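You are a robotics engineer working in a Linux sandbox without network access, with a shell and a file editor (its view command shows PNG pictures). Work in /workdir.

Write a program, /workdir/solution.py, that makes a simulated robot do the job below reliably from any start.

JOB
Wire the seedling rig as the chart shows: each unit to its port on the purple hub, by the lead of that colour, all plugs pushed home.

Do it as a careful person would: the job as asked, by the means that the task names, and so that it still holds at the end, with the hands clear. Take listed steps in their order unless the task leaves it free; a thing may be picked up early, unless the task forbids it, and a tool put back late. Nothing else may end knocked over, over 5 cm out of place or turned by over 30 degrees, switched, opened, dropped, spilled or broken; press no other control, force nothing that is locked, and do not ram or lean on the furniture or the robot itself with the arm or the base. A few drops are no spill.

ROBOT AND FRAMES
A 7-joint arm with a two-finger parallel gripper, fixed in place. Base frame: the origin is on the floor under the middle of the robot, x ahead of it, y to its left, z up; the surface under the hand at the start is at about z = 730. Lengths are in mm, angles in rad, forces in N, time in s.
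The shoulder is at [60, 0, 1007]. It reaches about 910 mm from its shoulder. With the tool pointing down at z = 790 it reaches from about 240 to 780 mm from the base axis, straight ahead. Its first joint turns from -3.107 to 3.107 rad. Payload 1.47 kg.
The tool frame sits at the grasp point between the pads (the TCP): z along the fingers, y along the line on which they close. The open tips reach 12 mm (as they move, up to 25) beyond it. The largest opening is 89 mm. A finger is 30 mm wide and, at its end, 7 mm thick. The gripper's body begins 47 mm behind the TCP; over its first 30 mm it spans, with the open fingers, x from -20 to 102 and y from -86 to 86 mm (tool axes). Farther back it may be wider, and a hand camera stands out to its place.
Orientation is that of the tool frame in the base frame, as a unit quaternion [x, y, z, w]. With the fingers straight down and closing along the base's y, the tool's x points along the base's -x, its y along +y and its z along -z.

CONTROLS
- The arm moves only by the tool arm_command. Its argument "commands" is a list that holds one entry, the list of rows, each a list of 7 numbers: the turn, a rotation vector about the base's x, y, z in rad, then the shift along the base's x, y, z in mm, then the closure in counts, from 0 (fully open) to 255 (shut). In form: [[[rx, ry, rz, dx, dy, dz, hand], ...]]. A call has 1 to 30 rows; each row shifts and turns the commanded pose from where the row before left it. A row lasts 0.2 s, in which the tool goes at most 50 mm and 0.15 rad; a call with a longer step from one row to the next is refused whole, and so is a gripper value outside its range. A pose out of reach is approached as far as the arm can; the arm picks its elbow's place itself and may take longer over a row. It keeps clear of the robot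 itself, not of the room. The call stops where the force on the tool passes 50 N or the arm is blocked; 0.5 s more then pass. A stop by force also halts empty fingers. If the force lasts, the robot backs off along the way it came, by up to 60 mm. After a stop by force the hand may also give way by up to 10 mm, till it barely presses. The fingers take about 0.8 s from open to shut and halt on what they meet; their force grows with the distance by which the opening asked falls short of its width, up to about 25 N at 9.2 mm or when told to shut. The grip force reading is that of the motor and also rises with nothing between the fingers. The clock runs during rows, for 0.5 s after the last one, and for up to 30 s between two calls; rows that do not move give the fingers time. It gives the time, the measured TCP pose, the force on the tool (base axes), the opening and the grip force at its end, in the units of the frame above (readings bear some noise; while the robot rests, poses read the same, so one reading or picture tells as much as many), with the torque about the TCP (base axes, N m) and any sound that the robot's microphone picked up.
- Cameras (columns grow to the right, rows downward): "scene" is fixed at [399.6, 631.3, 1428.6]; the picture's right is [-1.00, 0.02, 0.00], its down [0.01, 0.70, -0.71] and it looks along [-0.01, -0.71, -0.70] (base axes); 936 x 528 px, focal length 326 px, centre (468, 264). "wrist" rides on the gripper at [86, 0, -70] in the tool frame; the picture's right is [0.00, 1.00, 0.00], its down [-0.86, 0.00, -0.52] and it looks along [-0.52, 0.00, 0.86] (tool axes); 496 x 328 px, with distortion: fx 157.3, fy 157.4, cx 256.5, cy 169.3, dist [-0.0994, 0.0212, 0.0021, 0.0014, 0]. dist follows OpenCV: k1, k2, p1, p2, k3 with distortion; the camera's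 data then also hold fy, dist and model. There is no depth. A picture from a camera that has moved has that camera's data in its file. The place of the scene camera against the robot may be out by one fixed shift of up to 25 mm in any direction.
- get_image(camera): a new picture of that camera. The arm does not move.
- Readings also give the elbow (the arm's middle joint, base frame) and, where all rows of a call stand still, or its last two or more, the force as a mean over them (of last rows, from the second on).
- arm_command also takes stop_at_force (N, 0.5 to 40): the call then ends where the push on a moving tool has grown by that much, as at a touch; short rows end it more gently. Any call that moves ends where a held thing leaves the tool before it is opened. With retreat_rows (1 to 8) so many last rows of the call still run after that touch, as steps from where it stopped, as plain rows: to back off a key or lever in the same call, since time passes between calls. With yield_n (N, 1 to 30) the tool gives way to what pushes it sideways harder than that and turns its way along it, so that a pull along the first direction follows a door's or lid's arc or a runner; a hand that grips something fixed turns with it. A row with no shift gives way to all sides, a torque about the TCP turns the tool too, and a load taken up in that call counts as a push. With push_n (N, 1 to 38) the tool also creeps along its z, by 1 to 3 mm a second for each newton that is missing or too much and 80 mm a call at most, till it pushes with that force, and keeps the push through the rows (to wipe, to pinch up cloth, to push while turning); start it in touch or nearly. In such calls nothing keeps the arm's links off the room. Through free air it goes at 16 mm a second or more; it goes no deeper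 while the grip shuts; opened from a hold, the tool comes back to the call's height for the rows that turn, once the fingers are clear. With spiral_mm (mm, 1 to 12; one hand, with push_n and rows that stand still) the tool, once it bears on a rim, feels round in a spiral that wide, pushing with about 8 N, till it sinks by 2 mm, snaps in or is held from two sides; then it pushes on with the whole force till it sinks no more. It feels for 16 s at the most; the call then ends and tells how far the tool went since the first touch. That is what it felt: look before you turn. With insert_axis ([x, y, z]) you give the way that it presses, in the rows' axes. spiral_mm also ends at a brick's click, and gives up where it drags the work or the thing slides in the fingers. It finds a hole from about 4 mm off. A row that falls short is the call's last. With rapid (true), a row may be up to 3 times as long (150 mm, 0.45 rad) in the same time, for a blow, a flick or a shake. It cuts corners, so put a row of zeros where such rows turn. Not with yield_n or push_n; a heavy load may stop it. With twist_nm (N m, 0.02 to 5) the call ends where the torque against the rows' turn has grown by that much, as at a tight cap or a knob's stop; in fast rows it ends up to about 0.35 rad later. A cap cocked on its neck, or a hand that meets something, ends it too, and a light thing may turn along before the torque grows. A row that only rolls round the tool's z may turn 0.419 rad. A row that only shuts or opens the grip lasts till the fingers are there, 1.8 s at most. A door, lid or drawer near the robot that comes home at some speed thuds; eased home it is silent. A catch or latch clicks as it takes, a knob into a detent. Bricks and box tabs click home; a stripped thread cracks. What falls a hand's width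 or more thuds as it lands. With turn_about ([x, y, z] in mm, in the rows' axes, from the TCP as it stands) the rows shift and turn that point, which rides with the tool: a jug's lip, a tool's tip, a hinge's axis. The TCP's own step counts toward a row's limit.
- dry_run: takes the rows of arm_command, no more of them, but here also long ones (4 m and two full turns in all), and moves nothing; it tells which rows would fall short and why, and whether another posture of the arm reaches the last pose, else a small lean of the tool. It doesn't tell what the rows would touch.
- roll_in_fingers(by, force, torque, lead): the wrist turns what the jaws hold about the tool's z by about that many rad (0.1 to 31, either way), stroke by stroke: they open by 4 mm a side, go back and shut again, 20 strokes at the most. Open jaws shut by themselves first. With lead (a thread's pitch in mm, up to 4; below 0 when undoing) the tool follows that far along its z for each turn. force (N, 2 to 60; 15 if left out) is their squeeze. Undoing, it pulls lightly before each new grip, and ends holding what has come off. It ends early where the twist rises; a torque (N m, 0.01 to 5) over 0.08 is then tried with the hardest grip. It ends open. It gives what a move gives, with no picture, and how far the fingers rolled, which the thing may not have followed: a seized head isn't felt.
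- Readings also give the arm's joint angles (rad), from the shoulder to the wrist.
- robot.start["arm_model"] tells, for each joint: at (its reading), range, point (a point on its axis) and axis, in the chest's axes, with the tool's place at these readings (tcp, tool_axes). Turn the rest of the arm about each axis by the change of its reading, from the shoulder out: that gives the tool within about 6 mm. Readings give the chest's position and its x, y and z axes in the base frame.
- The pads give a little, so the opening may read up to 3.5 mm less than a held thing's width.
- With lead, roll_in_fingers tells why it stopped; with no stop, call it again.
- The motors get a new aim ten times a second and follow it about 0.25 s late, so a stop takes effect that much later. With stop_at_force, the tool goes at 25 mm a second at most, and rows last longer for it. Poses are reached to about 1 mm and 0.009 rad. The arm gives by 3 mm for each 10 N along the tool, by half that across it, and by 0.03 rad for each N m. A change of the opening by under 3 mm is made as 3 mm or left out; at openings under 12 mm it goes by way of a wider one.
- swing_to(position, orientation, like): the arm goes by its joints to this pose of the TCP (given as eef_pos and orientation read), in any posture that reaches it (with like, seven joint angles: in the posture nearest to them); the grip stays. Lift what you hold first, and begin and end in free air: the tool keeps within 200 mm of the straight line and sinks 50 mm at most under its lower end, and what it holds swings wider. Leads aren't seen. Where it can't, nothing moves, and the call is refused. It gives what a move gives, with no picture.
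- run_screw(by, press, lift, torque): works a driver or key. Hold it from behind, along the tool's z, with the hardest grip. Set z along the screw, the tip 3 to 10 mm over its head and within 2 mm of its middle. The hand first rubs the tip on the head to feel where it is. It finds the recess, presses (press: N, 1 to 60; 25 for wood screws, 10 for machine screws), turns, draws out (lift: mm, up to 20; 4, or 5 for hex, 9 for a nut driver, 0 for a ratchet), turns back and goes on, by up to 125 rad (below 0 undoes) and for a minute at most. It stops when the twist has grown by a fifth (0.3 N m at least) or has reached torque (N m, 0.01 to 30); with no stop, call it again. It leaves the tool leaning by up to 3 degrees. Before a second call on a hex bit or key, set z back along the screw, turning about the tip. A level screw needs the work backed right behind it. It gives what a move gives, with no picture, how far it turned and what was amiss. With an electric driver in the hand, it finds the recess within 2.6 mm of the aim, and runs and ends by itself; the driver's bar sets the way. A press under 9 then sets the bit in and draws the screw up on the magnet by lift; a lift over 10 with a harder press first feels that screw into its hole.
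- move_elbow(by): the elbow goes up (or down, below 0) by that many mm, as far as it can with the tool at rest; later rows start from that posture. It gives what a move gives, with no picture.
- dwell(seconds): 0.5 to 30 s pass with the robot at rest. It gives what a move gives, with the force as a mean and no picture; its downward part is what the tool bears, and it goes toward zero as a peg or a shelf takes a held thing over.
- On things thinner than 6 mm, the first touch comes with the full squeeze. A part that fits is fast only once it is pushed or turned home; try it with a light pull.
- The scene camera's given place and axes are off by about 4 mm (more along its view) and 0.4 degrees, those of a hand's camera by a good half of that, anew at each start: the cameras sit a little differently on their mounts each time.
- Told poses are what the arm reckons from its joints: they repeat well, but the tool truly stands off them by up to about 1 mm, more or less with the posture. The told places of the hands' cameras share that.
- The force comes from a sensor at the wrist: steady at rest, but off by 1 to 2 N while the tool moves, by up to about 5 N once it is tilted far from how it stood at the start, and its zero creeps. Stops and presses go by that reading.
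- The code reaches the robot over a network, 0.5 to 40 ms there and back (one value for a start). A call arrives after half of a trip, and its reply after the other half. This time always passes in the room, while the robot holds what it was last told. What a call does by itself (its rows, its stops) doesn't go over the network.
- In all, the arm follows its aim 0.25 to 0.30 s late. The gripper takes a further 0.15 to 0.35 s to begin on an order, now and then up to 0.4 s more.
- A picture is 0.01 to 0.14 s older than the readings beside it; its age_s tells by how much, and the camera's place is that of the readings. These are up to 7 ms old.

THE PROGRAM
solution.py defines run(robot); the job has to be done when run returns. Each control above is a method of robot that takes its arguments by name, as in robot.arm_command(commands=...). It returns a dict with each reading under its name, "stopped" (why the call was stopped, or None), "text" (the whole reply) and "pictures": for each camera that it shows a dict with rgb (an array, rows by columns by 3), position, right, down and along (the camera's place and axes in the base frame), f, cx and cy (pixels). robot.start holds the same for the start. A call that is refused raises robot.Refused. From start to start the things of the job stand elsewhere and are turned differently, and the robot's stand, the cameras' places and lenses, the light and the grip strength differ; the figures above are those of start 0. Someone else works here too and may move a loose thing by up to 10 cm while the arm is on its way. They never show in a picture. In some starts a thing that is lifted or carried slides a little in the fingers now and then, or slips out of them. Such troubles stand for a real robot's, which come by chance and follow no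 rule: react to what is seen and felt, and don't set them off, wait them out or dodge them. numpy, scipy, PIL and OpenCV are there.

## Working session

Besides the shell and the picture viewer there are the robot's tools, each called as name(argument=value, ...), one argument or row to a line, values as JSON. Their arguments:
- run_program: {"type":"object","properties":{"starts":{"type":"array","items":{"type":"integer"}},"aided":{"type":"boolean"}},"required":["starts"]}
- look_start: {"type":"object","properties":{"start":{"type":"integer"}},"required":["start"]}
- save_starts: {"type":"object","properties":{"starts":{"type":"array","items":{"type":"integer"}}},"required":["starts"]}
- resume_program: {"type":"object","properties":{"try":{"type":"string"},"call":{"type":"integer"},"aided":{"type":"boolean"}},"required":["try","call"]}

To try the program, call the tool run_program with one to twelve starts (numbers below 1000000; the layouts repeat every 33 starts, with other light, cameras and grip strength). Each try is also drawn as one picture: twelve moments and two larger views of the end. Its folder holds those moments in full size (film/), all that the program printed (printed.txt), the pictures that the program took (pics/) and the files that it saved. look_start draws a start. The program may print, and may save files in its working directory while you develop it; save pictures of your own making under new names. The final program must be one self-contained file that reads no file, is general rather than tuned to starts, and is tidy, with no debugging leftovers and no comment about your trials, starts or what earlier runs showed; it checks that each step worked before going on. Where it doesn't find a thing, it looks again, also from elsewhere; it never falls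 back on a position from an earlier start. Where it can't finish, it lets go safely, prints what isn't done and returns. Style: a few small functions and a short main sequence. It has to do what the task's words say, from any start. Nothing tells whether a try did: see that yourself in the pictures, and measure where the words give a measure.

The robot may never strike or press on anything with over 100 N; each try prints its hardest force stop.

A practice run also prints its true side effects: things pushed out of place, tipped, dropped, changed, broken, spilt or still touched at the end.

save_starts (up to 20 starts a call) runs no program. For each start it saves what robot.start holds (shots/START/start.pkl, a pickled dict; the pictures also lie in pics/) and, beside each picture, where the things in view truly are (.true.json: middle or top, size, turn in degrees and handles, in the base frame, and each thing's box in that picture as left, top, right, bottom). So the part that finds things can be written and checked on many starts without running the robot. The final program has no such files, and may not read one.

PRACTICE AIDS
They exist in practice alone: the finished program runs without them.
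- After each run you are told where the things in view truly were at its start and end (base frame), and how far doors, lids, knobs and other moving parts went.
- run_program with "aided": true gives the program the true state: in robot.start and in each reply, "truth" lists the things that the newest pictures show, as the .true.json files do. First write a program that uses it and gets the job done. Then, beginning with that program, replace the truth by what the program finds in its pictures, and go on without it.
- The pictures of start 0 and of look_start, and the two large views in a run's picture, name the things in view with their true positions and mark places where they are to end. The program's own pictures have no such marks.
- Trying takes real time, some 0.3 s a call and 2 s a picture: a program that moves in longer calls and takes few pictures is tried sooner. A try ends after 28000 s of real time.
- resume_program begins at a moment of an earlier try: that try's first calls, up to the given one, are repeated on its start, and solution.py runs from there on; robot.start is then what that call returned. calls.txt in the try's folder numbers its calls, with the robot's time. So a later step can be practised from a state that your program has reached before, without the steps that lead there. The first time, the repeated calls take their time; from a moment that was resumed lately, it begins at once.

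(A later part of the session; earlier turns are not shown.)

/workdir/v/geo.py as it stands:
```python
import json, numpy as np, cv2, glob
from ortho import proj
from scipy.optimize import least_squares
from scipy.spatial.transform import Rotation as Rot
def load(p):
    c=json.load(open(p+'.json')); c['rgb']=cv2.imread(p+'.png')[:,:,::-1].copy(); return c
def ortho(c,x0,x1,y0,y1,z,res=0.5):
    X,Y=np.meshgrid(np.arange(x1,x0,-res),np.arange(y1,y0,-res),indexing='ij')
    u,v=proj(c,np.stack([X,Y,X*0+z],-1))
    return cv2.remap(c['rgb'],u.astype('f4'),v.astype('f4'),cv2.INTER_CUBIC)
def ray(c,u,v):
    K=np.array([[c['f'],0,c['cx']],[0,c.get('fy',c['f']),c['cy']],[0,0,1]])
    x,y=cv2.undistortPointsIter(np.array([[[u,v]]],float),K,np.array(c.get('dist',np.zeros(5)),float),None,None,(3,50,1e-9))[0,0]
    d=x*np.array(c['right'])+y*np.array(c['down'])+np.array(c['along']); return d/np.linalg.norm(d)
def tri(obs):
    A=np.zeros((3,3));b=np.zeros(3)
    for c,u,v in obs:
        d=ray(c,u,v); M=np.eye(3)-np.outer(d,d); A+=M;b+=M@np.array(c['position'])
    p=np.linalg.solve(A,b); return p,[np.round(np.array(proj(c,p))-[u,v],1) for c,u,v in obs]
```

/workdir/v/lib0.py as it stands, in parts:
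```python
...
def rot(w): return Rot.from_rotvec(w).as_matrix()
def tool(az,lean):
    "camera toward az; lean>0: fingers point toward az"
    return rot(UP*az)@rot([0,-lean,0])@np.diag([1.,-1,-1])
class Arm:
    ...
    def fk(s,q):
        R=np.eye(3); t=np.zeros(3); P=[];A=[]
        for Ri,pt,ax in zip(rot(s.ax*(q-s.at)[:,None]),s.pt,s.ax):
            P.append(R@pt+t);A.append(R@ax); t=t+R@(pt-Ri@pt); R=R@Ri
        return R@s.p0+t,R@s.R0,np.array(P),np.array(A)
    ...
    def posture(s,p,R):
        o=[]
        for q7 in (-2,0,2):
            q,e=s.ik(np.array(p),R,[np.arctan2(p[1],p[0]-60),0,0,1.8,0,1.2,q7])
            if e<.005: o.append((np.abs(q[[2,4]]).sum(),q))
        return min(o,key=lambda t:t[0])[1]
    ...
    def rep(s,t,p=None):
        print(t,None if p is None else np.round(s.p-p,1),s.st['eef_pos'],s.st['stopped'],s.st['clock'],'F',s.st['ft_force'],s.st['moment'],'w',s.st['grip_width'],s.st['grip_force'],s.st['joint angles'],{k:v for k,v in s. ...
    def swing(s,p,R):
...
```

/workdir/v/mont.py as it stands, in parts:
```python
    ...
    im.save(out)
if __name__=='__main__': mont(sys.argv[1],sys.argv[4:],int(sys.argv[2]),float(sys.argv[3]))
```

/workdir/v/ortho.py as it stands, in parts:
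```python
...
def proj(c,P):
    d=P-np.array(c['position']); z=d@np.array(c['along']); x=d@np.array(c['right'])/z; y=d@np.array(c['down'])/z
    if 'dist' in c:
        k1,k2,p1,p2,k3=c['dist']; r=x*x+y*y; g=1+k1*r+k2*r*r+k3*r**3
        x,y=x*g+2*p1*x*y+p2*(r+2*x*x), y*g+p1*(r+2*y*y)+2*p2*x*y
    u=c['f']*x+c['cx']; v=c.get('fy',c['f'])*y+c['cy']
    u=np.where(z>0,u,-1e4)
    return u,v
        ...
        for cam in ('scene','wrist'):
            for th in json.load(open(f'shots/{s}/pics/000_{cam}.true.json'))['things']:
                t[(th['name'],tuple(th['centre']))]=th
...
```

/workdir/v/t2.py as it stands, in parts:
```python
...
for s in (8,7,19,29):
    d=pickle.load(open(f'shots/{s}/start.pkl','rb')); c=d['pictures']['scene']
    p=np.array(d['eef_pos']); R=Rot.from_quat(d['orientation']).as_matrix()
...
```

resume_program(
  try="runs/006_start0",
  call=50,
  aided=true,
)

```text
start 0: the program ran to its end; ended at 96 s after 53 calls; force stops 0; side effects: seedling green lead b is still touched; seedling green lead is still touched; picture: runs/008_start0/film.png
truly, at the start (base frame, mm): red lead middle [614.0, 285.0, 732.0]; red plug middle [492.0, 302.0, 736.0], turned 91.0 degrees; red plug middle [493.0, 264.0, 736.0], turned 91.0 degrees; yellow lead middle [408.0, -264.0, 732.0]; yellow plug middle [344.0, -162.0, 736.0], turned 74.0 degrees; yellow plug middle [333.0, -198.0, 736.0], turned 74.0 degrees; blue lead middle [468.0, -472.0, 732.0]; blue plug middle [346.0, -454.0, 736.0], turned 91.0 degrees; blue plug middle [346.0, -492.0, 736.0], turned 91.0 degrees; green lead middle [428.0, 344.0, 732.0]; green plug middle [313.0, 386.0, 736.0], turned 77.0 degrees; green plug middle [304.0, 349.0, 736.0], turned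 77.0 degrees; black lead middle [592.0, 491.0, 732.0]; black plug middle [477.0, 450.0, 736.0], turned 119.0 degrees; black plug middle [496.0, 417.0, 736.0], turned 119.0 degrees; white lead middle [485.0, -392.0, 732.0]
truly, at the end (base frame, mm): red lead middle [614.0, 285.0, 732.0]; red plug middle [492.0, 302.0, 736.0], turned 91.0 degrees; red plug middle [493.0, 264.0, 736.0], turned 91.0 degrees; yellow lead middle [408.0, -264.0, 732.0]; yellow plug middle [344.0, -162.0, 736.0], turned 74.0 degrees; yellow plug middle [333.0, -198.0, 736.0], turned 74.0 degrees; blue lead middle [468.0, -472.0, 732.0]; green lead middle [538.0, 75.0, 797.0]; green plug middle [425.0, 231.0, 738.0], turned -18.0 degrees; green plug middle [543.0, -51.0, 801.0], turned 65.0 degrees; black lead middle [592.0, 491.0, 732.0]; black plug middle [477.0, 450.0, 736.0], turned 119.0 degrees; black plug middle [496.0, 417.0, 736.0], turned 119.0 degrees; white lead middle [485.0, -392.0, 732.0]; white plug middle [370.0, -356.0, 736.0], turned 82.0 degrees; white plug middle [364.0, -394.0, 736.0], turned 82.0 degrees

step [544.4, -51.0, 800.0] tilt 0.1  F [-8.8, -3.1, 20.1] 12.0 [([544.0, -51.0, 781.0], 1, [756.0, 806.0])] {}
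step [544.9, -51.1, 799.2] tilt 0.3  F [-9.0, -3.5, 22.3] 12.0 [([545.0, -51.0, 781.0], 1, [756.0, 806.0])] {}
step [545.9, -51.3, 796.1] tilt 0.3  F [-7.1, -3.0, 19.9] 12.0 [([545.0, -51.0, 781.0], 1, [756.0, 806.0])] {}
step [545.9, -51.3, 796.1] tilt 0.4  F [-8.5, -3.3, 23.6] 12.0 [([545.0, -51.0, 781.0], 1, [756.0, 806.0])] {}
    green plug [425.0, 231.0, 738.0] -18.0 77 in tool [167.8 257.3  57.8]
    green plug [545.0, -51.0, 781.0] 65.0 1 in tool [ 1.   0.1 15.1]
step [545.9, -51.3, 796.1] tilt 0.4  F [-6.8, -2.8, 19.6] 12.0 [([545.0, -51.0, 781.0], 1, [756.0, 806.0])] {}
step [545.9, -51.3, 796.1] tilt 0.4  F [-5.3, -3.2, 15.8] 12.0 [([545.0, -51.0, 781.0], 1, [756.0, 806.0])] {}
step [545.8, -51.4, 796.1] tilt 0.4  F [-3.4, -1.6, 11.7] 12.0 [([545.0, -51.0, 781.0], 1, [756.0, 806.0])] {}
step [545.8, -51.3, 796.1] tilt 0.4  F [-1.7, -2.4, 8.1] 12.0 [([545.0, -51.0, 781.0], 1, [756.0, 806.0])] {}
step [545.8, -51.3, 796.1] tilt 0.4  F [0.0, -2.1, 3.9] 12.0 [([545.0, -51.0, 781.0], 1, [756.0, 806.0])] {}
step [545.8, -51.4, 796.1] tilt 0.4  F [1.8, -1.6, 0.2] 12.0 [([544.0, -51.0, 781.0], 1, [756.0, 806.0])] {}
step [545.8, -51.4, 796.1] tilt 0.4  F [3.5, -1.1, 0.0] 12.0 [([544.0, -51.0, 781.0], 1, [756.0, 806.0])] {}
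step [545.7, -51.5, 796.3] tilt 0.5  F [5.3, -1.0, -2.1] 12.0 [([544.0, -51.0, 781.0], 1, [756.0, 806.0])] {}
step [545.5, -51.5, 798.3] tilt 0.5  F [5.0, -0.8, -1.6] 12.0 [([544.0, -51.0, 783.0], 1, [758.0, 809.0])] {}
step [545.6, -51.3, 803.3] tilt 0.4  F [3.6, -1.5, -0.4] 12.0 [([544.0, -51.0, 789.0], 1, [764.0, 814.0])] {}
step [545.6, -51.2, 806.9] tilt 0.4  F [1.6, -1.5, 0.5] 12.0 [([544.0, -51.0, 792.0], 1, [767.0, 817.0])] {'heard': 'pop'}
step [545.2, -50.8, 808.3] tilt 0.3  F [1.4, -0.9, 0.4] 12.0 [([544.0, -51.0, 794.0], 1, [769.0, 819.0])] {}
step [543.9, -50.6, 809.7] tilt 0.4  F [0.0, 0.1, -0.1] 12.0 [([543.0, -50.0, 795.0], 1, [770.0, 820.0])] {}
step [544.3, -50.5, 812.1] tilt 0.3  F [0.4, 0.2, 0.1] 12.0 [([543.0, -50.0, 797.0], 1, [772.0, 822.0])] {}
step [544.4, -50.8, 814.3] tilt 0.3  F [0.1, -0.1, -0.1] 12.0 [([543.0, -50.0, 799.0], 1, [774.0, 824.0])] {}
step [544.2, -50.9, 816.2] tilt 0.3  F [0.3, -0.1, -0.3] 12.0 [([543.0, -50.0, 801.0], 1, [776.0, 826.0])] {}
    green plug [425.0, 231.0, 738.0] -18.0 77 in tool [166.2 256.5  79.8]
    green plug [543.0, -51.0, 801.0] 65.0 1 in tool [ 1.2 -0.4 15.2]
```

```bash
cd /workdir; grep -v "^go.*  F" runs/008*/printed.txt | head -22
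```

```text
go [527.5, -195.3, 794.3] tilt 0.2 stopped in F [-0.2, 0.5, 0.3] 0.0 [([544.0, -51.0, 783.0], 1, [758.0, 808.0])] {}
go [429.8, -60.0, 794.5] tilt 0.1 stopped in F [-0.4, 0.6, 0.7] 0.0 [([544.0, -51.0, 783.0], 1, [758.0, 808.0])] {}
go [430.4, 179.9, 766.4] tilt 0.3 stopped in F [-0.2, 0.3, 0.6] 0.0 [([544.0, -51.0, 783.0], 1, [758.0, 808.0])] {}
go [350.6, -0.2, 754.5] tilt 0.1 stopped in F [0.2, 0.5, 0.3] 0.0 [([544.0, -51.0, 783.0], 1, [758.0, 808.0])] {}
still [543.9, -51.6, 820.2] tilt 0.2  F [-0.1, 0.1, 0.0] 22.8 [([544.0, -51.0, 783.0], 1, [758.0, 808.0])] {}
    green plug [425.0, 231.0, 738.0] -18.0 77 in tool [166.1 258.   81.1]
    green plug [544.0, -51.0, 783.0] 64.0 1 in tool [ 0.   0.8 37.2]
still [544.2, -50.9, 802.4] tilt 0.2  F [-0.4, -1.3, 0.3] 12.0 [([544.0, -51.0, 783.0], 1, [758.0, 808.0])] {}
step [544.2, -50.9, 802.4] tilt 0.2  F [-2.1, -1.1, 4.1] 12.0 [([544.0, -51.0, 783.0], 1, [758.0, 808.0])] {}
step [544.3, -50.9, 802.2] tilt 0.2  F [-3.3, -1.7, 8.2] 12.0 [([544.0, -51.0, 783.0], 1, [758.0, 808.0])] {}
step [544.3, -51.0, 800.2] tilt 0.2  F [-3.9, -1.7, 8.0] 12.0 [([544.0, -51.0, 781.0], 1, [756.0, 806.0])] {'heard': 'snap'}
step [544.3, -51.0, 800.1] tilt 0.2  F [-5.9, -2.6, 12.1] 12.0 [([544.0, -51.0, 781.0], 1, [756.0, 806.0])] {}
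step [544.3, -51.0, 800.0] tilt 0.1  F [-7.4, -2.9, 16.2] 12.0 [([544.0, -51.0, 781.0], 1, [756.0, 806.0])] {}
step [544.4, -51.0, 800.0] tilt 0.1  F [-8.8, -3.1, 20.1] 12.0 [([544.0, -51.0, 781.0], 1, [756.0, 806.0])] {}
step [544.9, -51.1, 799.2] tilt 0.3  F [-9.0, -3.5, 22.3] 12.0 [([545.0, -51.0, 781.0], 1, [756.0, 806.0])] {}
step [545.9, -51.3, 796.1] tilt 0.3  F [-7.1, -3.0, 19.9] 12.0 [([545.0, -51.0, 781.0], 1, [756.0, 806.0])] {}
step [545.9, -51.3, 796.1] tilt 0.4  F [-8.5, -3.3, 23.6] 12.0 [([545.0, -51.0, 781.0], 1, [756.0, 806.0])] {}
    green plug [425.0, 231.0, 738.0] -18.0 77 in tool [167.8 257.3  57.8]
    green plug [545.0, -51.0, 781.0] 65.0 1 in tool [ 1.   0.1 15.1]
step [545.9, -51.3, 796.1] tilt 0.4  F [-6.8, -2.8, 19.6] 12.0 [([545.0, -51.0, 781.0], 1, [756.0, 806.0])] {}
step [545.9, -51.3, 796.1] tilt 0.4  F [-5.3, -3.2, 15.8] 12.0 [([545.0, -51.0, 781.0], 1, [756.0, 806.0])] {}
step [545.8, -51.4, 796.1] tilt 0.4  F [-3.4, -1.6, 11.7] 12.0 [([545.0, -51.0, 781.0], 1, [756.0, 806.0])] {}
```

```bash
cd /workdir
cat > v/t3.py <<'E'
from geo import *
import pickle,time
PV=44*(2.5-np.arange(6)); UV=72*(2.5-np.arange(6))
def top_view(c,centre,half,z,res,yaw=0):
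    a,b=np.meshgrid(np.arange(-half[0],half[0]+res/2,res),np.arange(-half[1],half[1]+res/2,res),indexing='ij')
    P=np.stack([centre[0]+a*np.cos(yaw)-b*np.sin(yaw),centre[1]+a*np.sin(yaw)+b*np.cos(yaw),a*0+z],-1)
    u,v=proj(c,P)
    return cv2.remap(c['rgb'].astype('f4'),u.astype('f4'),v.astype('f4'),cv2.INTER_LINEAR),P
def find_hub(c):
    im,P=top_view(c,(400,100),(500,700),770,4)
    r,g,b=np.moveaxis(np.log(im+12),-1,0)
    purple=np.clip((np.minimum(b-g,2*(r-g))-.05)/.2,0,1).astype('f4')
    L=(r+g+b)/3; bright=np.clip((L-cv2.GaussianBlur(L,(0,0),5))/.4,-1,1).astype('f4')
    x,y=np.meshgrid(np.arange(-60,61)*4.,np.arange(-60,61)*4.,indexing='ij')
    best=(0,)
    for yaw in np.radians(np.arange(-90,120,2)):
        u=x*np.cos(yaw)+y*np.sin(yaw); v=y*np.cos(yaw)-x*np.sin(yaw)
        disc=np.hypot(u,np.abs(v[...,None]-PV).min(-1))<11
        body=(abs(u+9)<27)&(abs(v)<140)&(np.hypot(u,np.abs(v[...,None]-PV).min(-1))>15)
        ring=(abs(u+9)<60)&(abs(v)<170)&~((abs(u+9)<42)&(abs(v)<152))
        un=(abs(u-97)<30)&(np.abs(v[...,None]-UV).min(-1)<22)
        n=lambda m:(m/m.sum()).astype('f4')
        s=cv2.filter2D(purple,-1,n(body)-n(ring)-.5*n(disc))+cv2.filter2D(bright,-1,.5*(n(disc)-n(body&(u>-12)))+.5*n(un))
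        i=np.unravel_index(s.argmax(),s.shape)
        if s[i]>best[0]: best=(s[i],P[i],yaw)
    return best
if __name__=='__main__':
  out=[];res={}
  for s in range(33):
    d=pickle.load(open(f'shots/{s}/start.pkl','rb')); c=d['pictures']['scene']
    sc,p,yaw=find_hub(c); w=find_hub(d['pictures']['wrist'])
    if w[0]>.8: p,yaw=w[1:]
    R=Rot.from_euler('z',yaw).as_matrix(); res[s]=(p,yaw)
    t={}
    for cam in ('scene','wrist'):
        for th in json.load(open(f'shots/{s}/pics/000_{cam}.true.json'))['things']: t[(th['name'],tuple(th['centre']))]=th
    pl=np.array([R.T@(np.array(v['centre'])-p) for v in t.values() if 'plug' in v['name']])
    print(s,round(sc,2),round(w[0],2),p[:2],round(np.degrees(yaw)),'shoulder',np.round(R.T@(np.array([60,0,0])-p))[:2],'plugs u',pl[:,0].min().round(),pl[:,0].max().round(),'v',pl[:,1].min().round(),pl[:,1].max().round(),abs(pl[:,1]).min().round())
    im,_=top_view(c,p+R@[50,0,0],(280,700),732,3,yaw); im=np.ascontiguousarray(im[::-1,::-1].astype('u1'))
    for u in (-200,-150,-100,200): cv2.line(im,(0,int((330-u)/3)),(30,int((330-u)/3)),(255,0,255),1); cv2.line(im,(225,int((330-u)/3)),(241,int((330-u)/3)),(255,0,255),1)
    cv2.putText(im,str(s),(3,15),0,.5,(255,0,0),2); out.append(im)
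  out+= [out[0]*0]*3
  cv2.imwrite('v/a.png',np.vstack([np.hstack(out[i:i+4]) for i in range(0,36,4)])[:,:,::-1]); pickle.dump(res,open('v/hubs.pkl','wb'))
E
time python3 v/t3.py
```

```text
0 1.52 1.64 [448. -20.] -2 shoulder [-388.    6.] plugs u -157.0 35.0 v -475.0 471.0 146.0
1 0.76 1.67 [396. 452.] 44 shoulder [-556.  -92.] plugs u -143.0 -79.0 v -478.0 454.0 127.0
2 1.27 1.51 [332. 380.] 44 shoulder [-460.  -84.] plugs u -159.0 43.0 v -444.0 493.0 144.0
3 0.92 1.59 [436. 344.] 44 shoulder [-509.   14.] plugs u -160.0 -43.0 v -462.0 452.0 221.0
4 0.95 1.05 [428. 284.] 48 shoulder [-457.   83.] plugs u -167.0 17.0 v -391.0 523.0 173.0
5 1.49 1.02 [396. 308.] 44 shoulder [-456.   12.] plugs u -150.0 -4.0 v -455.0 397.0 216.0
6 0.92 1.71 [400. 452.] 44 shoulder [-559.  -89.] plugs u -151.0 5.0 v -483.0 419.0 134.0
7 1.43 1.44 [436. 276.] 44 shoulder [-462.   63.] plugs u -133.0 10.0 v -466.0 424.0 231.0
8 1.18 1.49 [404. 308.] 46 shoulder [-461.   33.] plugs u -160.0 24.0 v -357.0 485.0 228.0
9 1.66 1.57 [440. 416.] 46 shoulder [-563.  -16.] plugs u -154.0 43.0 v -462.0 475.0 262.0
10 1.7 1.54 [456. -16.] 0 shoulder [-396.   16.] plugs u -145.0 22.0 v -448.0 492.0 146.0
11 0.97 1.4 [436. 276.] 46 shoulder [-460.   79.] plugs u -125.0 45.0 v -463.0 467.0 135.0
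12 1.08 1.42 [400. 308.] 44 shoulder [-459.   15.] plugs u -159.0 -73.0 v -420.0 487.0 155.0
13 1.66 0.99 [396. 312.] 44 shoulder [-458.    9.] plugs u -164.0 -42.0 v -480.0 458.0 127.0
14 1.7 1.34 [ 452. -168.] 0 shoulder [-392.  168.] plugs u -137.0 22.0 v -472.0 496.0 170.0
15 0.95 1.69 [364. 344.] 44 shoulder [-458.  -36.] plugs u -163.0 -55.0 v -483.0 380.0 218.0
16 1.06 1.57 [368. 340.] 44 shoulder [-458.  -31.] plugs u -95.0 34.0 v -452.0 485.0 236.0
17 1.54 1.7 [452.  32.] 0 shoulder [-392.  -32.] plugs u -133.0 37.0 v -461.0 460.0 150.0
18 1.66 1.54 [452. -68.] 0 shoulder [-392.   68.] plugs u -150.0 18.0 v -432.0 467.0 138.0
19 1.29 1.64 [400. 380.] 44 shoulder [-509.  -37.] plugs u -158.0 -91.0 v -411.0 478.0 160.0
20 0.99 1.56 [396. 308.] 46 shoulder [-455.   28.] plugs u -147.0 40.0 v -436.0 462.0 193.0
21 0.87 1.48 [432. 272.] 44 shoulder [-457.   63.] plugs u -145.0 58.0 v -466.0 427.0 155.0
22 1.68 1.7 [500. 344.] 44 shoulder [-555.   58.] plugs u -153.0 15.0 v -464.0 398.0 251.0
23 1.6 1.64 [456. -64.] 0 shoulder [-396.   64.] plugs u -162.0 5.0 v -457.0 483.0 162.0
24 1.08 1.58 [472. 308.] 44 shoulder [-510.   65.] plugs u -115.0 45.0 v -464.0 456.0 206.0
25 1.7 1.7 [ 452. -120.] 0 shoulder [-392.  120.] plugs u -147.0 -53.0 v -477.0 492.0 204.0
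26 0.87 1.5 [368. 344.] 44 shoulder [-461.  -33.] plugs u -147.0 24.0 v -385.0 455.0 147.0
27 1.49 1.57 [404. 308.] 44 shoulder [-461.   17.] plugs u -151.0 2.0 v -437.0 427.0 181.0
28 0.93 1.42 [468. 236.] 44 shoulder [-457.  114.] plugs u -145.0 7.0 v -470.0 489.0 205.0
29 1.31 1.55 [468. 304.] 46 shoulder [-502.   82.] plugs u -142.0 22.0 v -455.0 494.0 115.0
30 1.39 1.28 [400. 372.] 44 shoulder [-503.  -31.] plugs u -138.0 51.0 v -458.0 459.0 179.0
31 1.32 1.64 [364. 344.] 44 shoulder [-458.  -36.] plugs u -153.0 43.0 v -477.0 479.0 137.0
32 1.22 1.64 [456. -60.] 0 shoulder [-396.   60.] plugs u -128.0 -78.0 v -491.0 422.0 155.0
real	1m23.498s
user	1m22.032s
sys	0m0.371s
```

View /workdir/v/a.png

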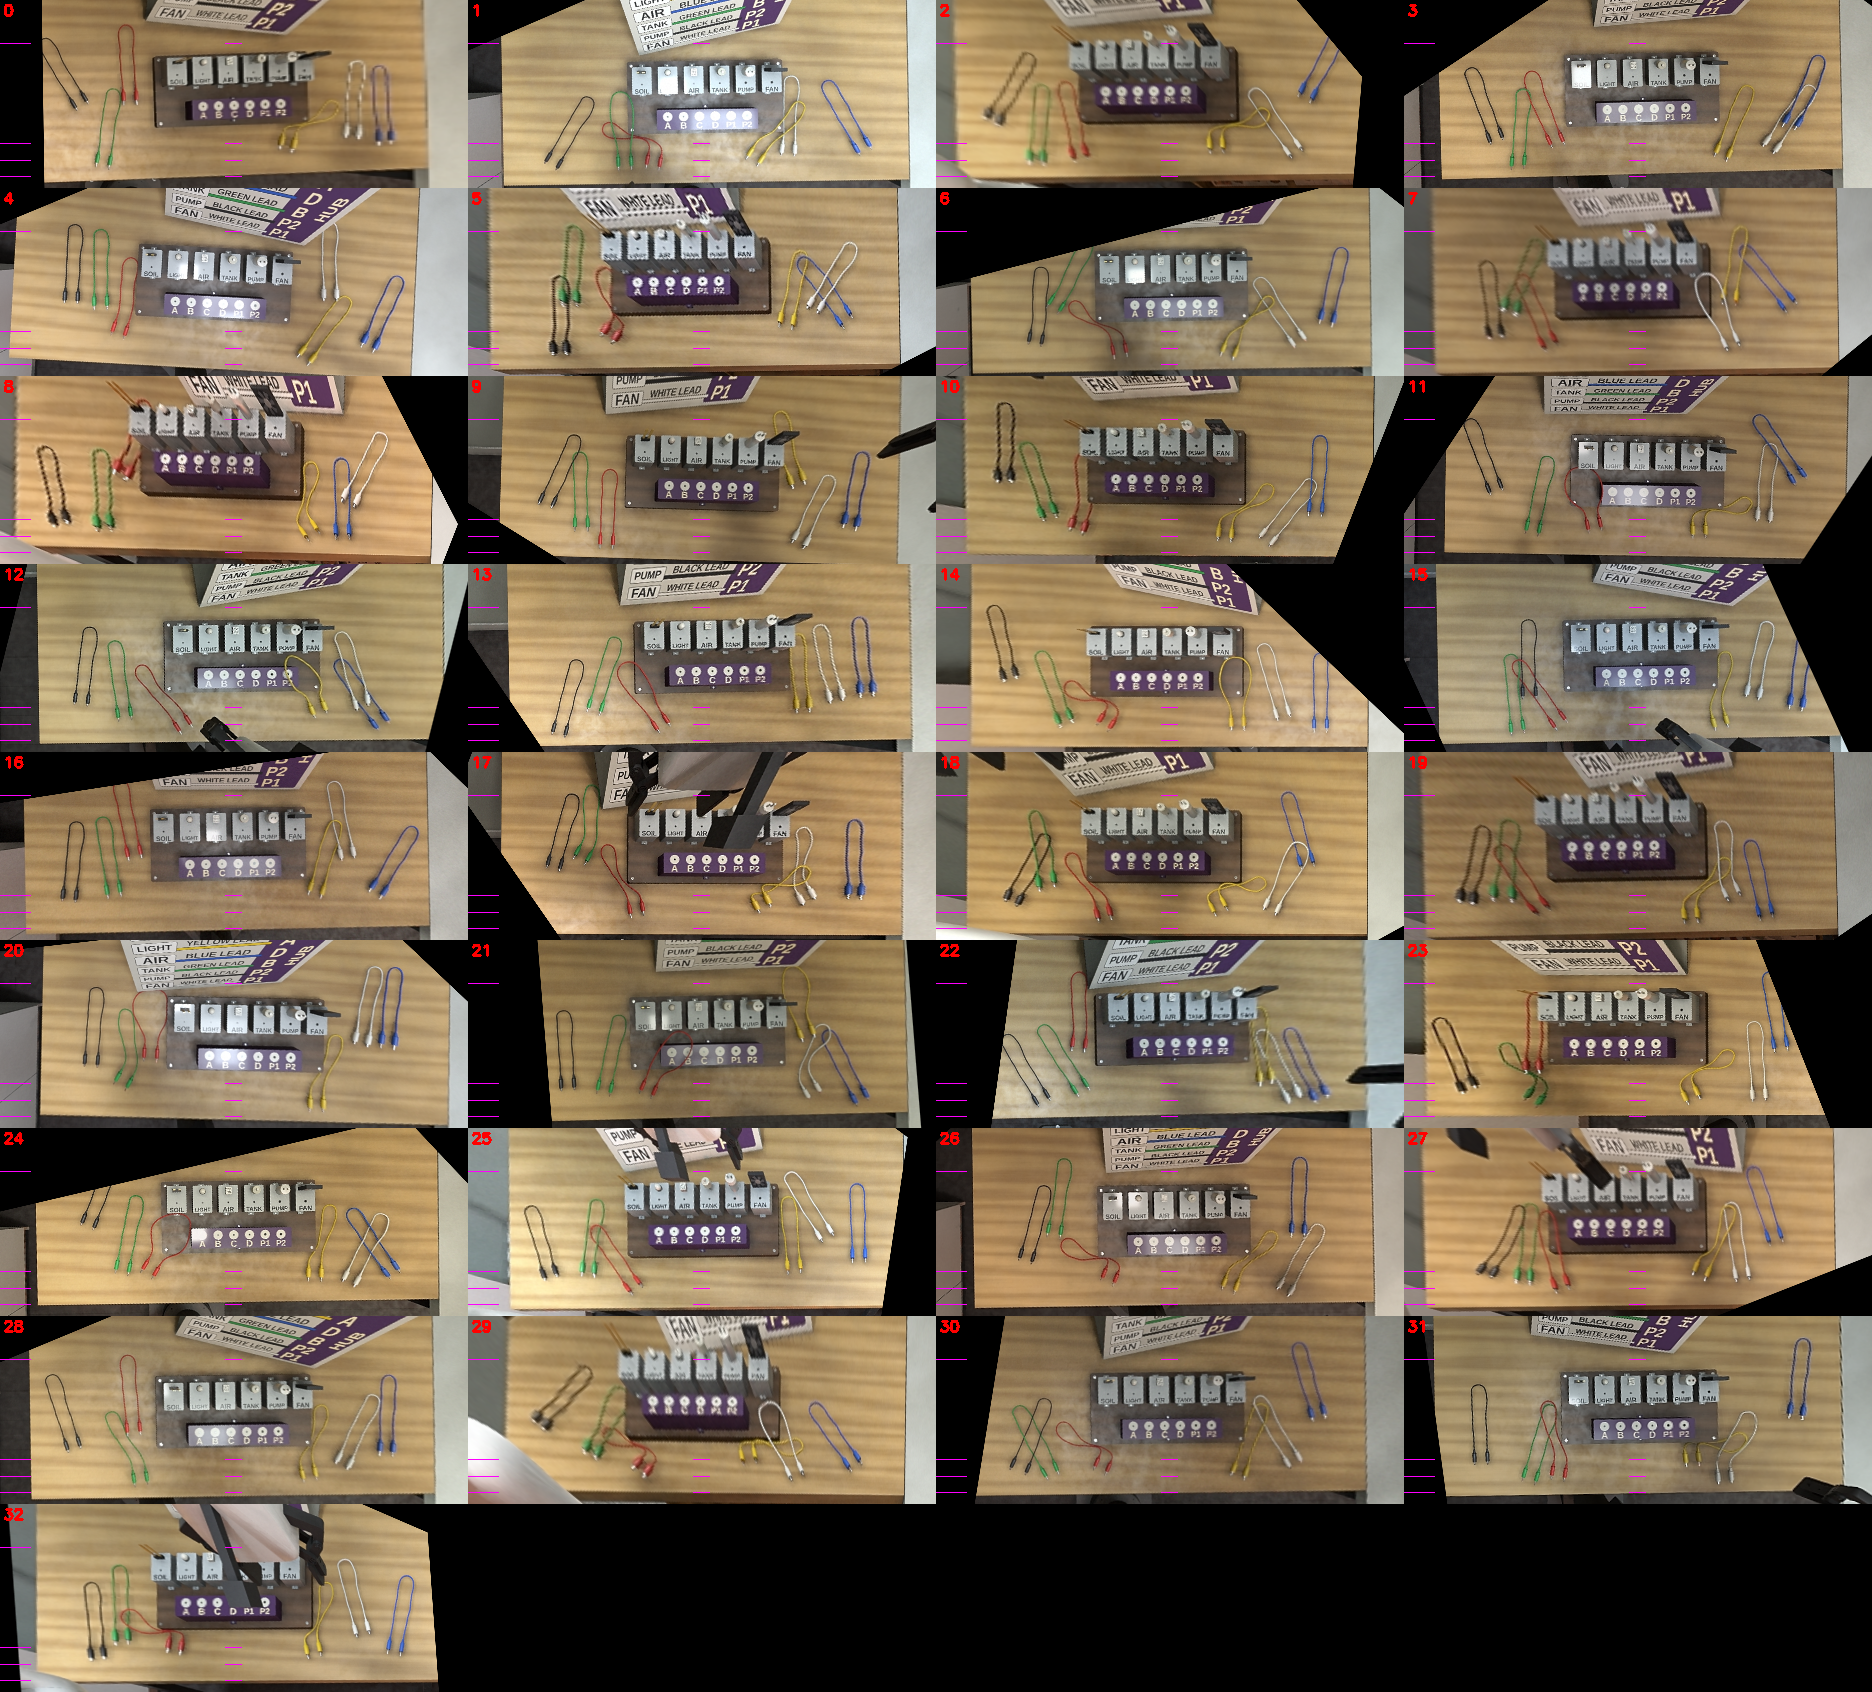

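```bash
cd /workdir
cat > v/t4.py <<'E'
from lib0 import *
class F: start={}
a=Arm(F)
def follow(q,p,R,w=np.ones(7),k=0):
    p0,R0=a.fk(q)[:2]; d=p-p0; r=Rot.from_matrix(R@R0.T).as_rotvec(); n=int(max(np.linalg.norm(d)/15,np.linalg.norm(r)/.06))+1
    for i in range(1,n+1):
        pt=p0+d*i/n; Rt=rot(r*i/n)@R0
        for j in range(3):
            pp,RR,P,A=a.fk(q); e=np.r_[(pt-pp)/300,Rot.from_matrix(Rt@RR.T).as_rotvec()]
            J=np.vstack([np.cross(A,pp-P).T/300,A.T]); Ji=(J*w).T@np.linalg.inv((J*w)@J.T+1e-4*np.eye(6)); q=q+Ji@e
    return q
q=np.array([0.487, 0.67, 0.089, 1.756, 0.623, 1.576, -2.623]); R2=tool(np.radians(150),-np.pi/6)
for p,R,t in [([360.6, 250.1, 879.2],tool(np.radians(167),.2),[0.595, -0.045, 0.024, 2.342, 0.182, 0.981, -2.412]),([460.3, 119.4, 880.2],R2,[0.3, -0.178, 0.11, 2.608, -0.848, 0.543, -1.506]),([524.5, -43.9, 882.8],R2,[0.086, -0.077, -0.19, 2.546, -0.866, 0.283, -1.927]),([524.0, -42.4, 817.7],R2,[0.063, 0.127, -0.215, 2.485, -1.34, 0.168, -1.468])]:
    q=follow(q,np.array(p),R); print(np.round(q,2),np.round(q-t,2), np.round(a.fk(np.array(t))[0]-p,1))
print(np.round(follow(a.at,np.array([480,20,950.]),tool(np.pi,0)),2),[-0.756, -0.199, 0.764, 2.241, 0.157, 1.051, 3.063])
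def feas(p,R):
    try: return np.round(a.posture(p,R),1)
    except ValueError: return None
for su in (390,460,560):
    print('shoulder',su)
    for v,h in [(0,90),(0,50),(0,0),(250,90),(250,-90),(250,-120),(-200,130)]:
        R=tool(np.radians(h),np.radians(60)); print(' pick',v,h,feas(np.array([60+su-120,v,736])-R@[-12,0,19],R))
    for u,v,h in [(0,0,180),(0,0,150),(0,110,150),(0,-110,150),(91,180,160),(91,-180,160),(91,0,160)]:
        R=tool(np.radians(h),np.radians(-30)); print(' ins',u,v,h,feas(np.array([60+su+u,v,790])-R@[-12,0,19],R))
E
python3 v/t4.py
```

```text
[ 0.62 -0.04  0.    2.34  0.18  0.99 -2.41] [ 0.02  0.   -0.02 -0.   -0.    0.    0.01] [0.2 0.3 0.5]
[ 0.33 -0.18  0.08  2.61 -0.85  0.55 -1.51] [ 0.03  0.   -0.03 -0.    0.    0.   -0.  ] [-0.5 -0.1 -0.6]
[ 0.12 -0.08 -0.22  2.54 -0.88  0.29 -1.92] [ 0.03 -0.   -0.03 -0.   -0.02  0.    0.01] [ 0.   0.7 -0.2]
[ 0.09  0.13 -0.25  2.49 -1.33  0.16 -1.48] [ 0.03  0.   -0.04  0.    0.01 -0.01 -0.01] [0.4 0.1 0.2]
[-0.56 -0.17  0.58  2.25  0.11  1.04  3.1 ] [-0.756, -0.199, 0.764, 2.241, 0.157, 1.051, 3.063]
shoulder 390
 pick 0 90 [-0.6  0.4 -0.   2.5  0.8  1.2 -2.9]
 pick 0 50 [-1.1  0.8 -0.   2.7 -1.8 -0.9 -0.4]
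 pick 0 0 None
 pick 250 90 [-0.   0.8 -0.   2.5 -1.5 -1.1 -0.3]
 pick 250 -90 [ 1.1  0.8  0.   1.8 -0.4  1.6  2.9]
 pick 250 -120 [ 0.9  0.9 -0.   1.5 -0.1  1.8  3. ]
 pick -200 130 [-0.8  0.8  0.1  1.7  0.1  1.7 -3. ]
 ins 0 0 180 None
 ins 0 0 150 [-0.  -0.1  0.   2.7 -1.6  0.2 -1.1]
 ins 0 110 150 [ 0.4  0.   0.   2.7 -1.2  0.4 -1.1]
 ins 0 -110 150 [ 0.1  0.1  0.   2.8  0.9 -0.4  2.8]
 ins 91 180 160 [ 0.4  0.3 -0.   2.3 -1.2  0.4 -1.3]
 ins 91 -180 160 [-0.3  0.3 -0.1  2.6 -0.2 -0.2 -3. ]
 ins 91 0 160 [-0.1  0.2 -0.   2.5 -1.6  0.1 -1.3]
shoulder 460
 pick 0 90 [-0.5  0.5 -0.   2.3  0.9  1.2 -2.8]
 pick 0 50 [-0.9  0.8 -0.   2.6 -1.6 -1.  -0.3]
 pick 0 0 [-1.6 -1.8  2.4  3.   0.3 -1.6  1.7]
 pick 250 90 [ 0.2  0.4 -0.   2.5  1.6  1.  -2.9]
 pick 250 -90 [ 1.   0.9  0.   1.6 -0.5  1.6  2.8]
 pick 250 -120 [ 0.8  1.1 -0.   1.2 -0.2  1.9  2.9]
 pick -200 130 [-0.7  1.   0.   1.4  0.2  1.8 -3. ]
 ins 0 0 180 [-0.2  0.1  0.2  2.8  0.2 -0.3  3. ]
 ins 0 0 150 [-0.   0.1 -0.   2.5 -1.5  0.3 -1.2]
 ins 0 110 150 [ 0.3  0.2 -0.   2.4 -1.2  0.4 -1.2]
 ins 0 -110 150 [-0.3  0.2 -0.   2.5 -1.7  0.1 -1.3]
 ins 91 180 160 [ 0.4  0.4 -0.   2.1 -1.1  0.4 -1.5]
 ins 91 -180 160 [-0.2  0.4 -0.1  2.3  0.2 -0.1  3. ]
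 ins 91 0 160 [-0.1  0.3 -0.   2.3 -1.3  0.2 -1.6]
shoulder 560
 pick 0 90 [-0.4  0.7 -0.   2.   1.   1.3 -2.7]
 pick 0 50 [-0.6  0.9 -0.   2.3 -1.5 -1.   0. ]
 pick 0 0 [ 0.   0.9  0.   2.7  0.  -1.5 -0. ]
 pick 250 90 [ 0.1  0.6 -0.   2.2  1.5  1.  -2.7]
 pick 250 -90 [ 0.8  1.1  0.   1.2 -0.6  1.7  2.6]
 pick 250 -120 None
 pick -200 130 None
 ins 0 0 180 [ 0.   0.4  0.   2.4  0.2 -0.1  2.9]
 ins 0 0 150 [ 0.   0.4 -0.   2.2 -1.2  0.3 -1.5]
 ins 0 110 150 [ 0.3  0.4 -0.   2.1 -1.   0.4 -1.4]
 ins 0 -110 150 [-0.3  0.4 -0.   2.2 -1.2  0.1 -1.7]
 ins 91 180 160 [ 0.3  0.6 -0.   1.8 -0.8  0.4 -1.8]
 ins 91 -180 160 [-0.3  0.6 -0.   1.9 -0.3  0.1 -2.8]
 ins 91 0 160 [-0.   0.6 -0.   1.9 -0.9  0.2 -2. ]
```

```bash
cd /workdir; cat > v/t5.py <<'E'
from geo import *
import pickle
H=pickle.load(open('v/hubs.pkl','rb'))
C={s:load(f'shots/{s}/pics/000_scene') for s in range(33)}
def hit(c,u,v,z):
    d=ray(c,u,v); return np.array(c['position'])+d*(z-c['position'][2])/d[2]
print('pole base',[hit(C[s],u,v,745).round() for s,u,v in [(0,667,329),(13,712,472),(24,566,192),(16,555,163)]])
print('pole line plane check')
for s,u,v in [(0,890,5),(7,137,100),(24,620,3),(2,527,3),(13,930,528)]:
    d=ray(C[s],u,v); o=np.array(C[s]['position']); t=np.dot(np.array([-20,185])-o[:2],d[:2])/np.dot(d[:2],d[:2]); print((o+t*d).round())
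def rig(s):
    p,yaw=H[s]; R=Rot.from_euler('z',yaw).as_matrix(); c=dict(C[s]); c['position']=R.T@(np.array(c['position'])-[p[0],p[1],730])
    for k in ('right','down','along'): c[k]=R.T@np.array(c[k])
    return c
print('cabinet top corner A',tri([(rig(20),762,69),(rig(24),888,104),(rig(6),866,153),(rig(28),848,136)]))
print('cabinet top corner B',tri([(rig(2),384,124),(rig(8),244,65),(rig(14),795,108)]))
print('cabinet top',tri([(rig(8),244,65),(rig(2),384,124),(rig(10),165,46)]))
E
python3 v/t5.py
```

```text
pole base [array([-104.,  180.,  745.]), array([-100.,  158.,  745.]), array([-85., 177., 745.]), array([-117.,  183.,  745.])]
pole line plane check
[ -46.  212. 1382.]
[ -97.  134. 1420.]
[ -23.  189. 1174.]
[ -95.  138. 1412.]
[ -73.  210. 1015.]
cabinet top corner A (array([-941.8878397 , 1076.3794796 ,   50.81964391]), [array([-10.3,  -3.3]), array([ 1.7, -1.4]), array([7.2, 3.6]), array([3.3, 3.5])])
cabinet top corner B (array([ -323.06404614, -2986.99028727,  1274.46053589]), [array([-1.0384e+04, -5.6000e+00]), array([-10244. ,     56.7]), array([-10795. ,    -34.1])])
cabinet top (array([-917.90642088, 1521.36478025,   90.65374555]), [array([-7.6,  1.4]), array([ 6.7, -2.2]), array([-0.9,  2.3])])
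```

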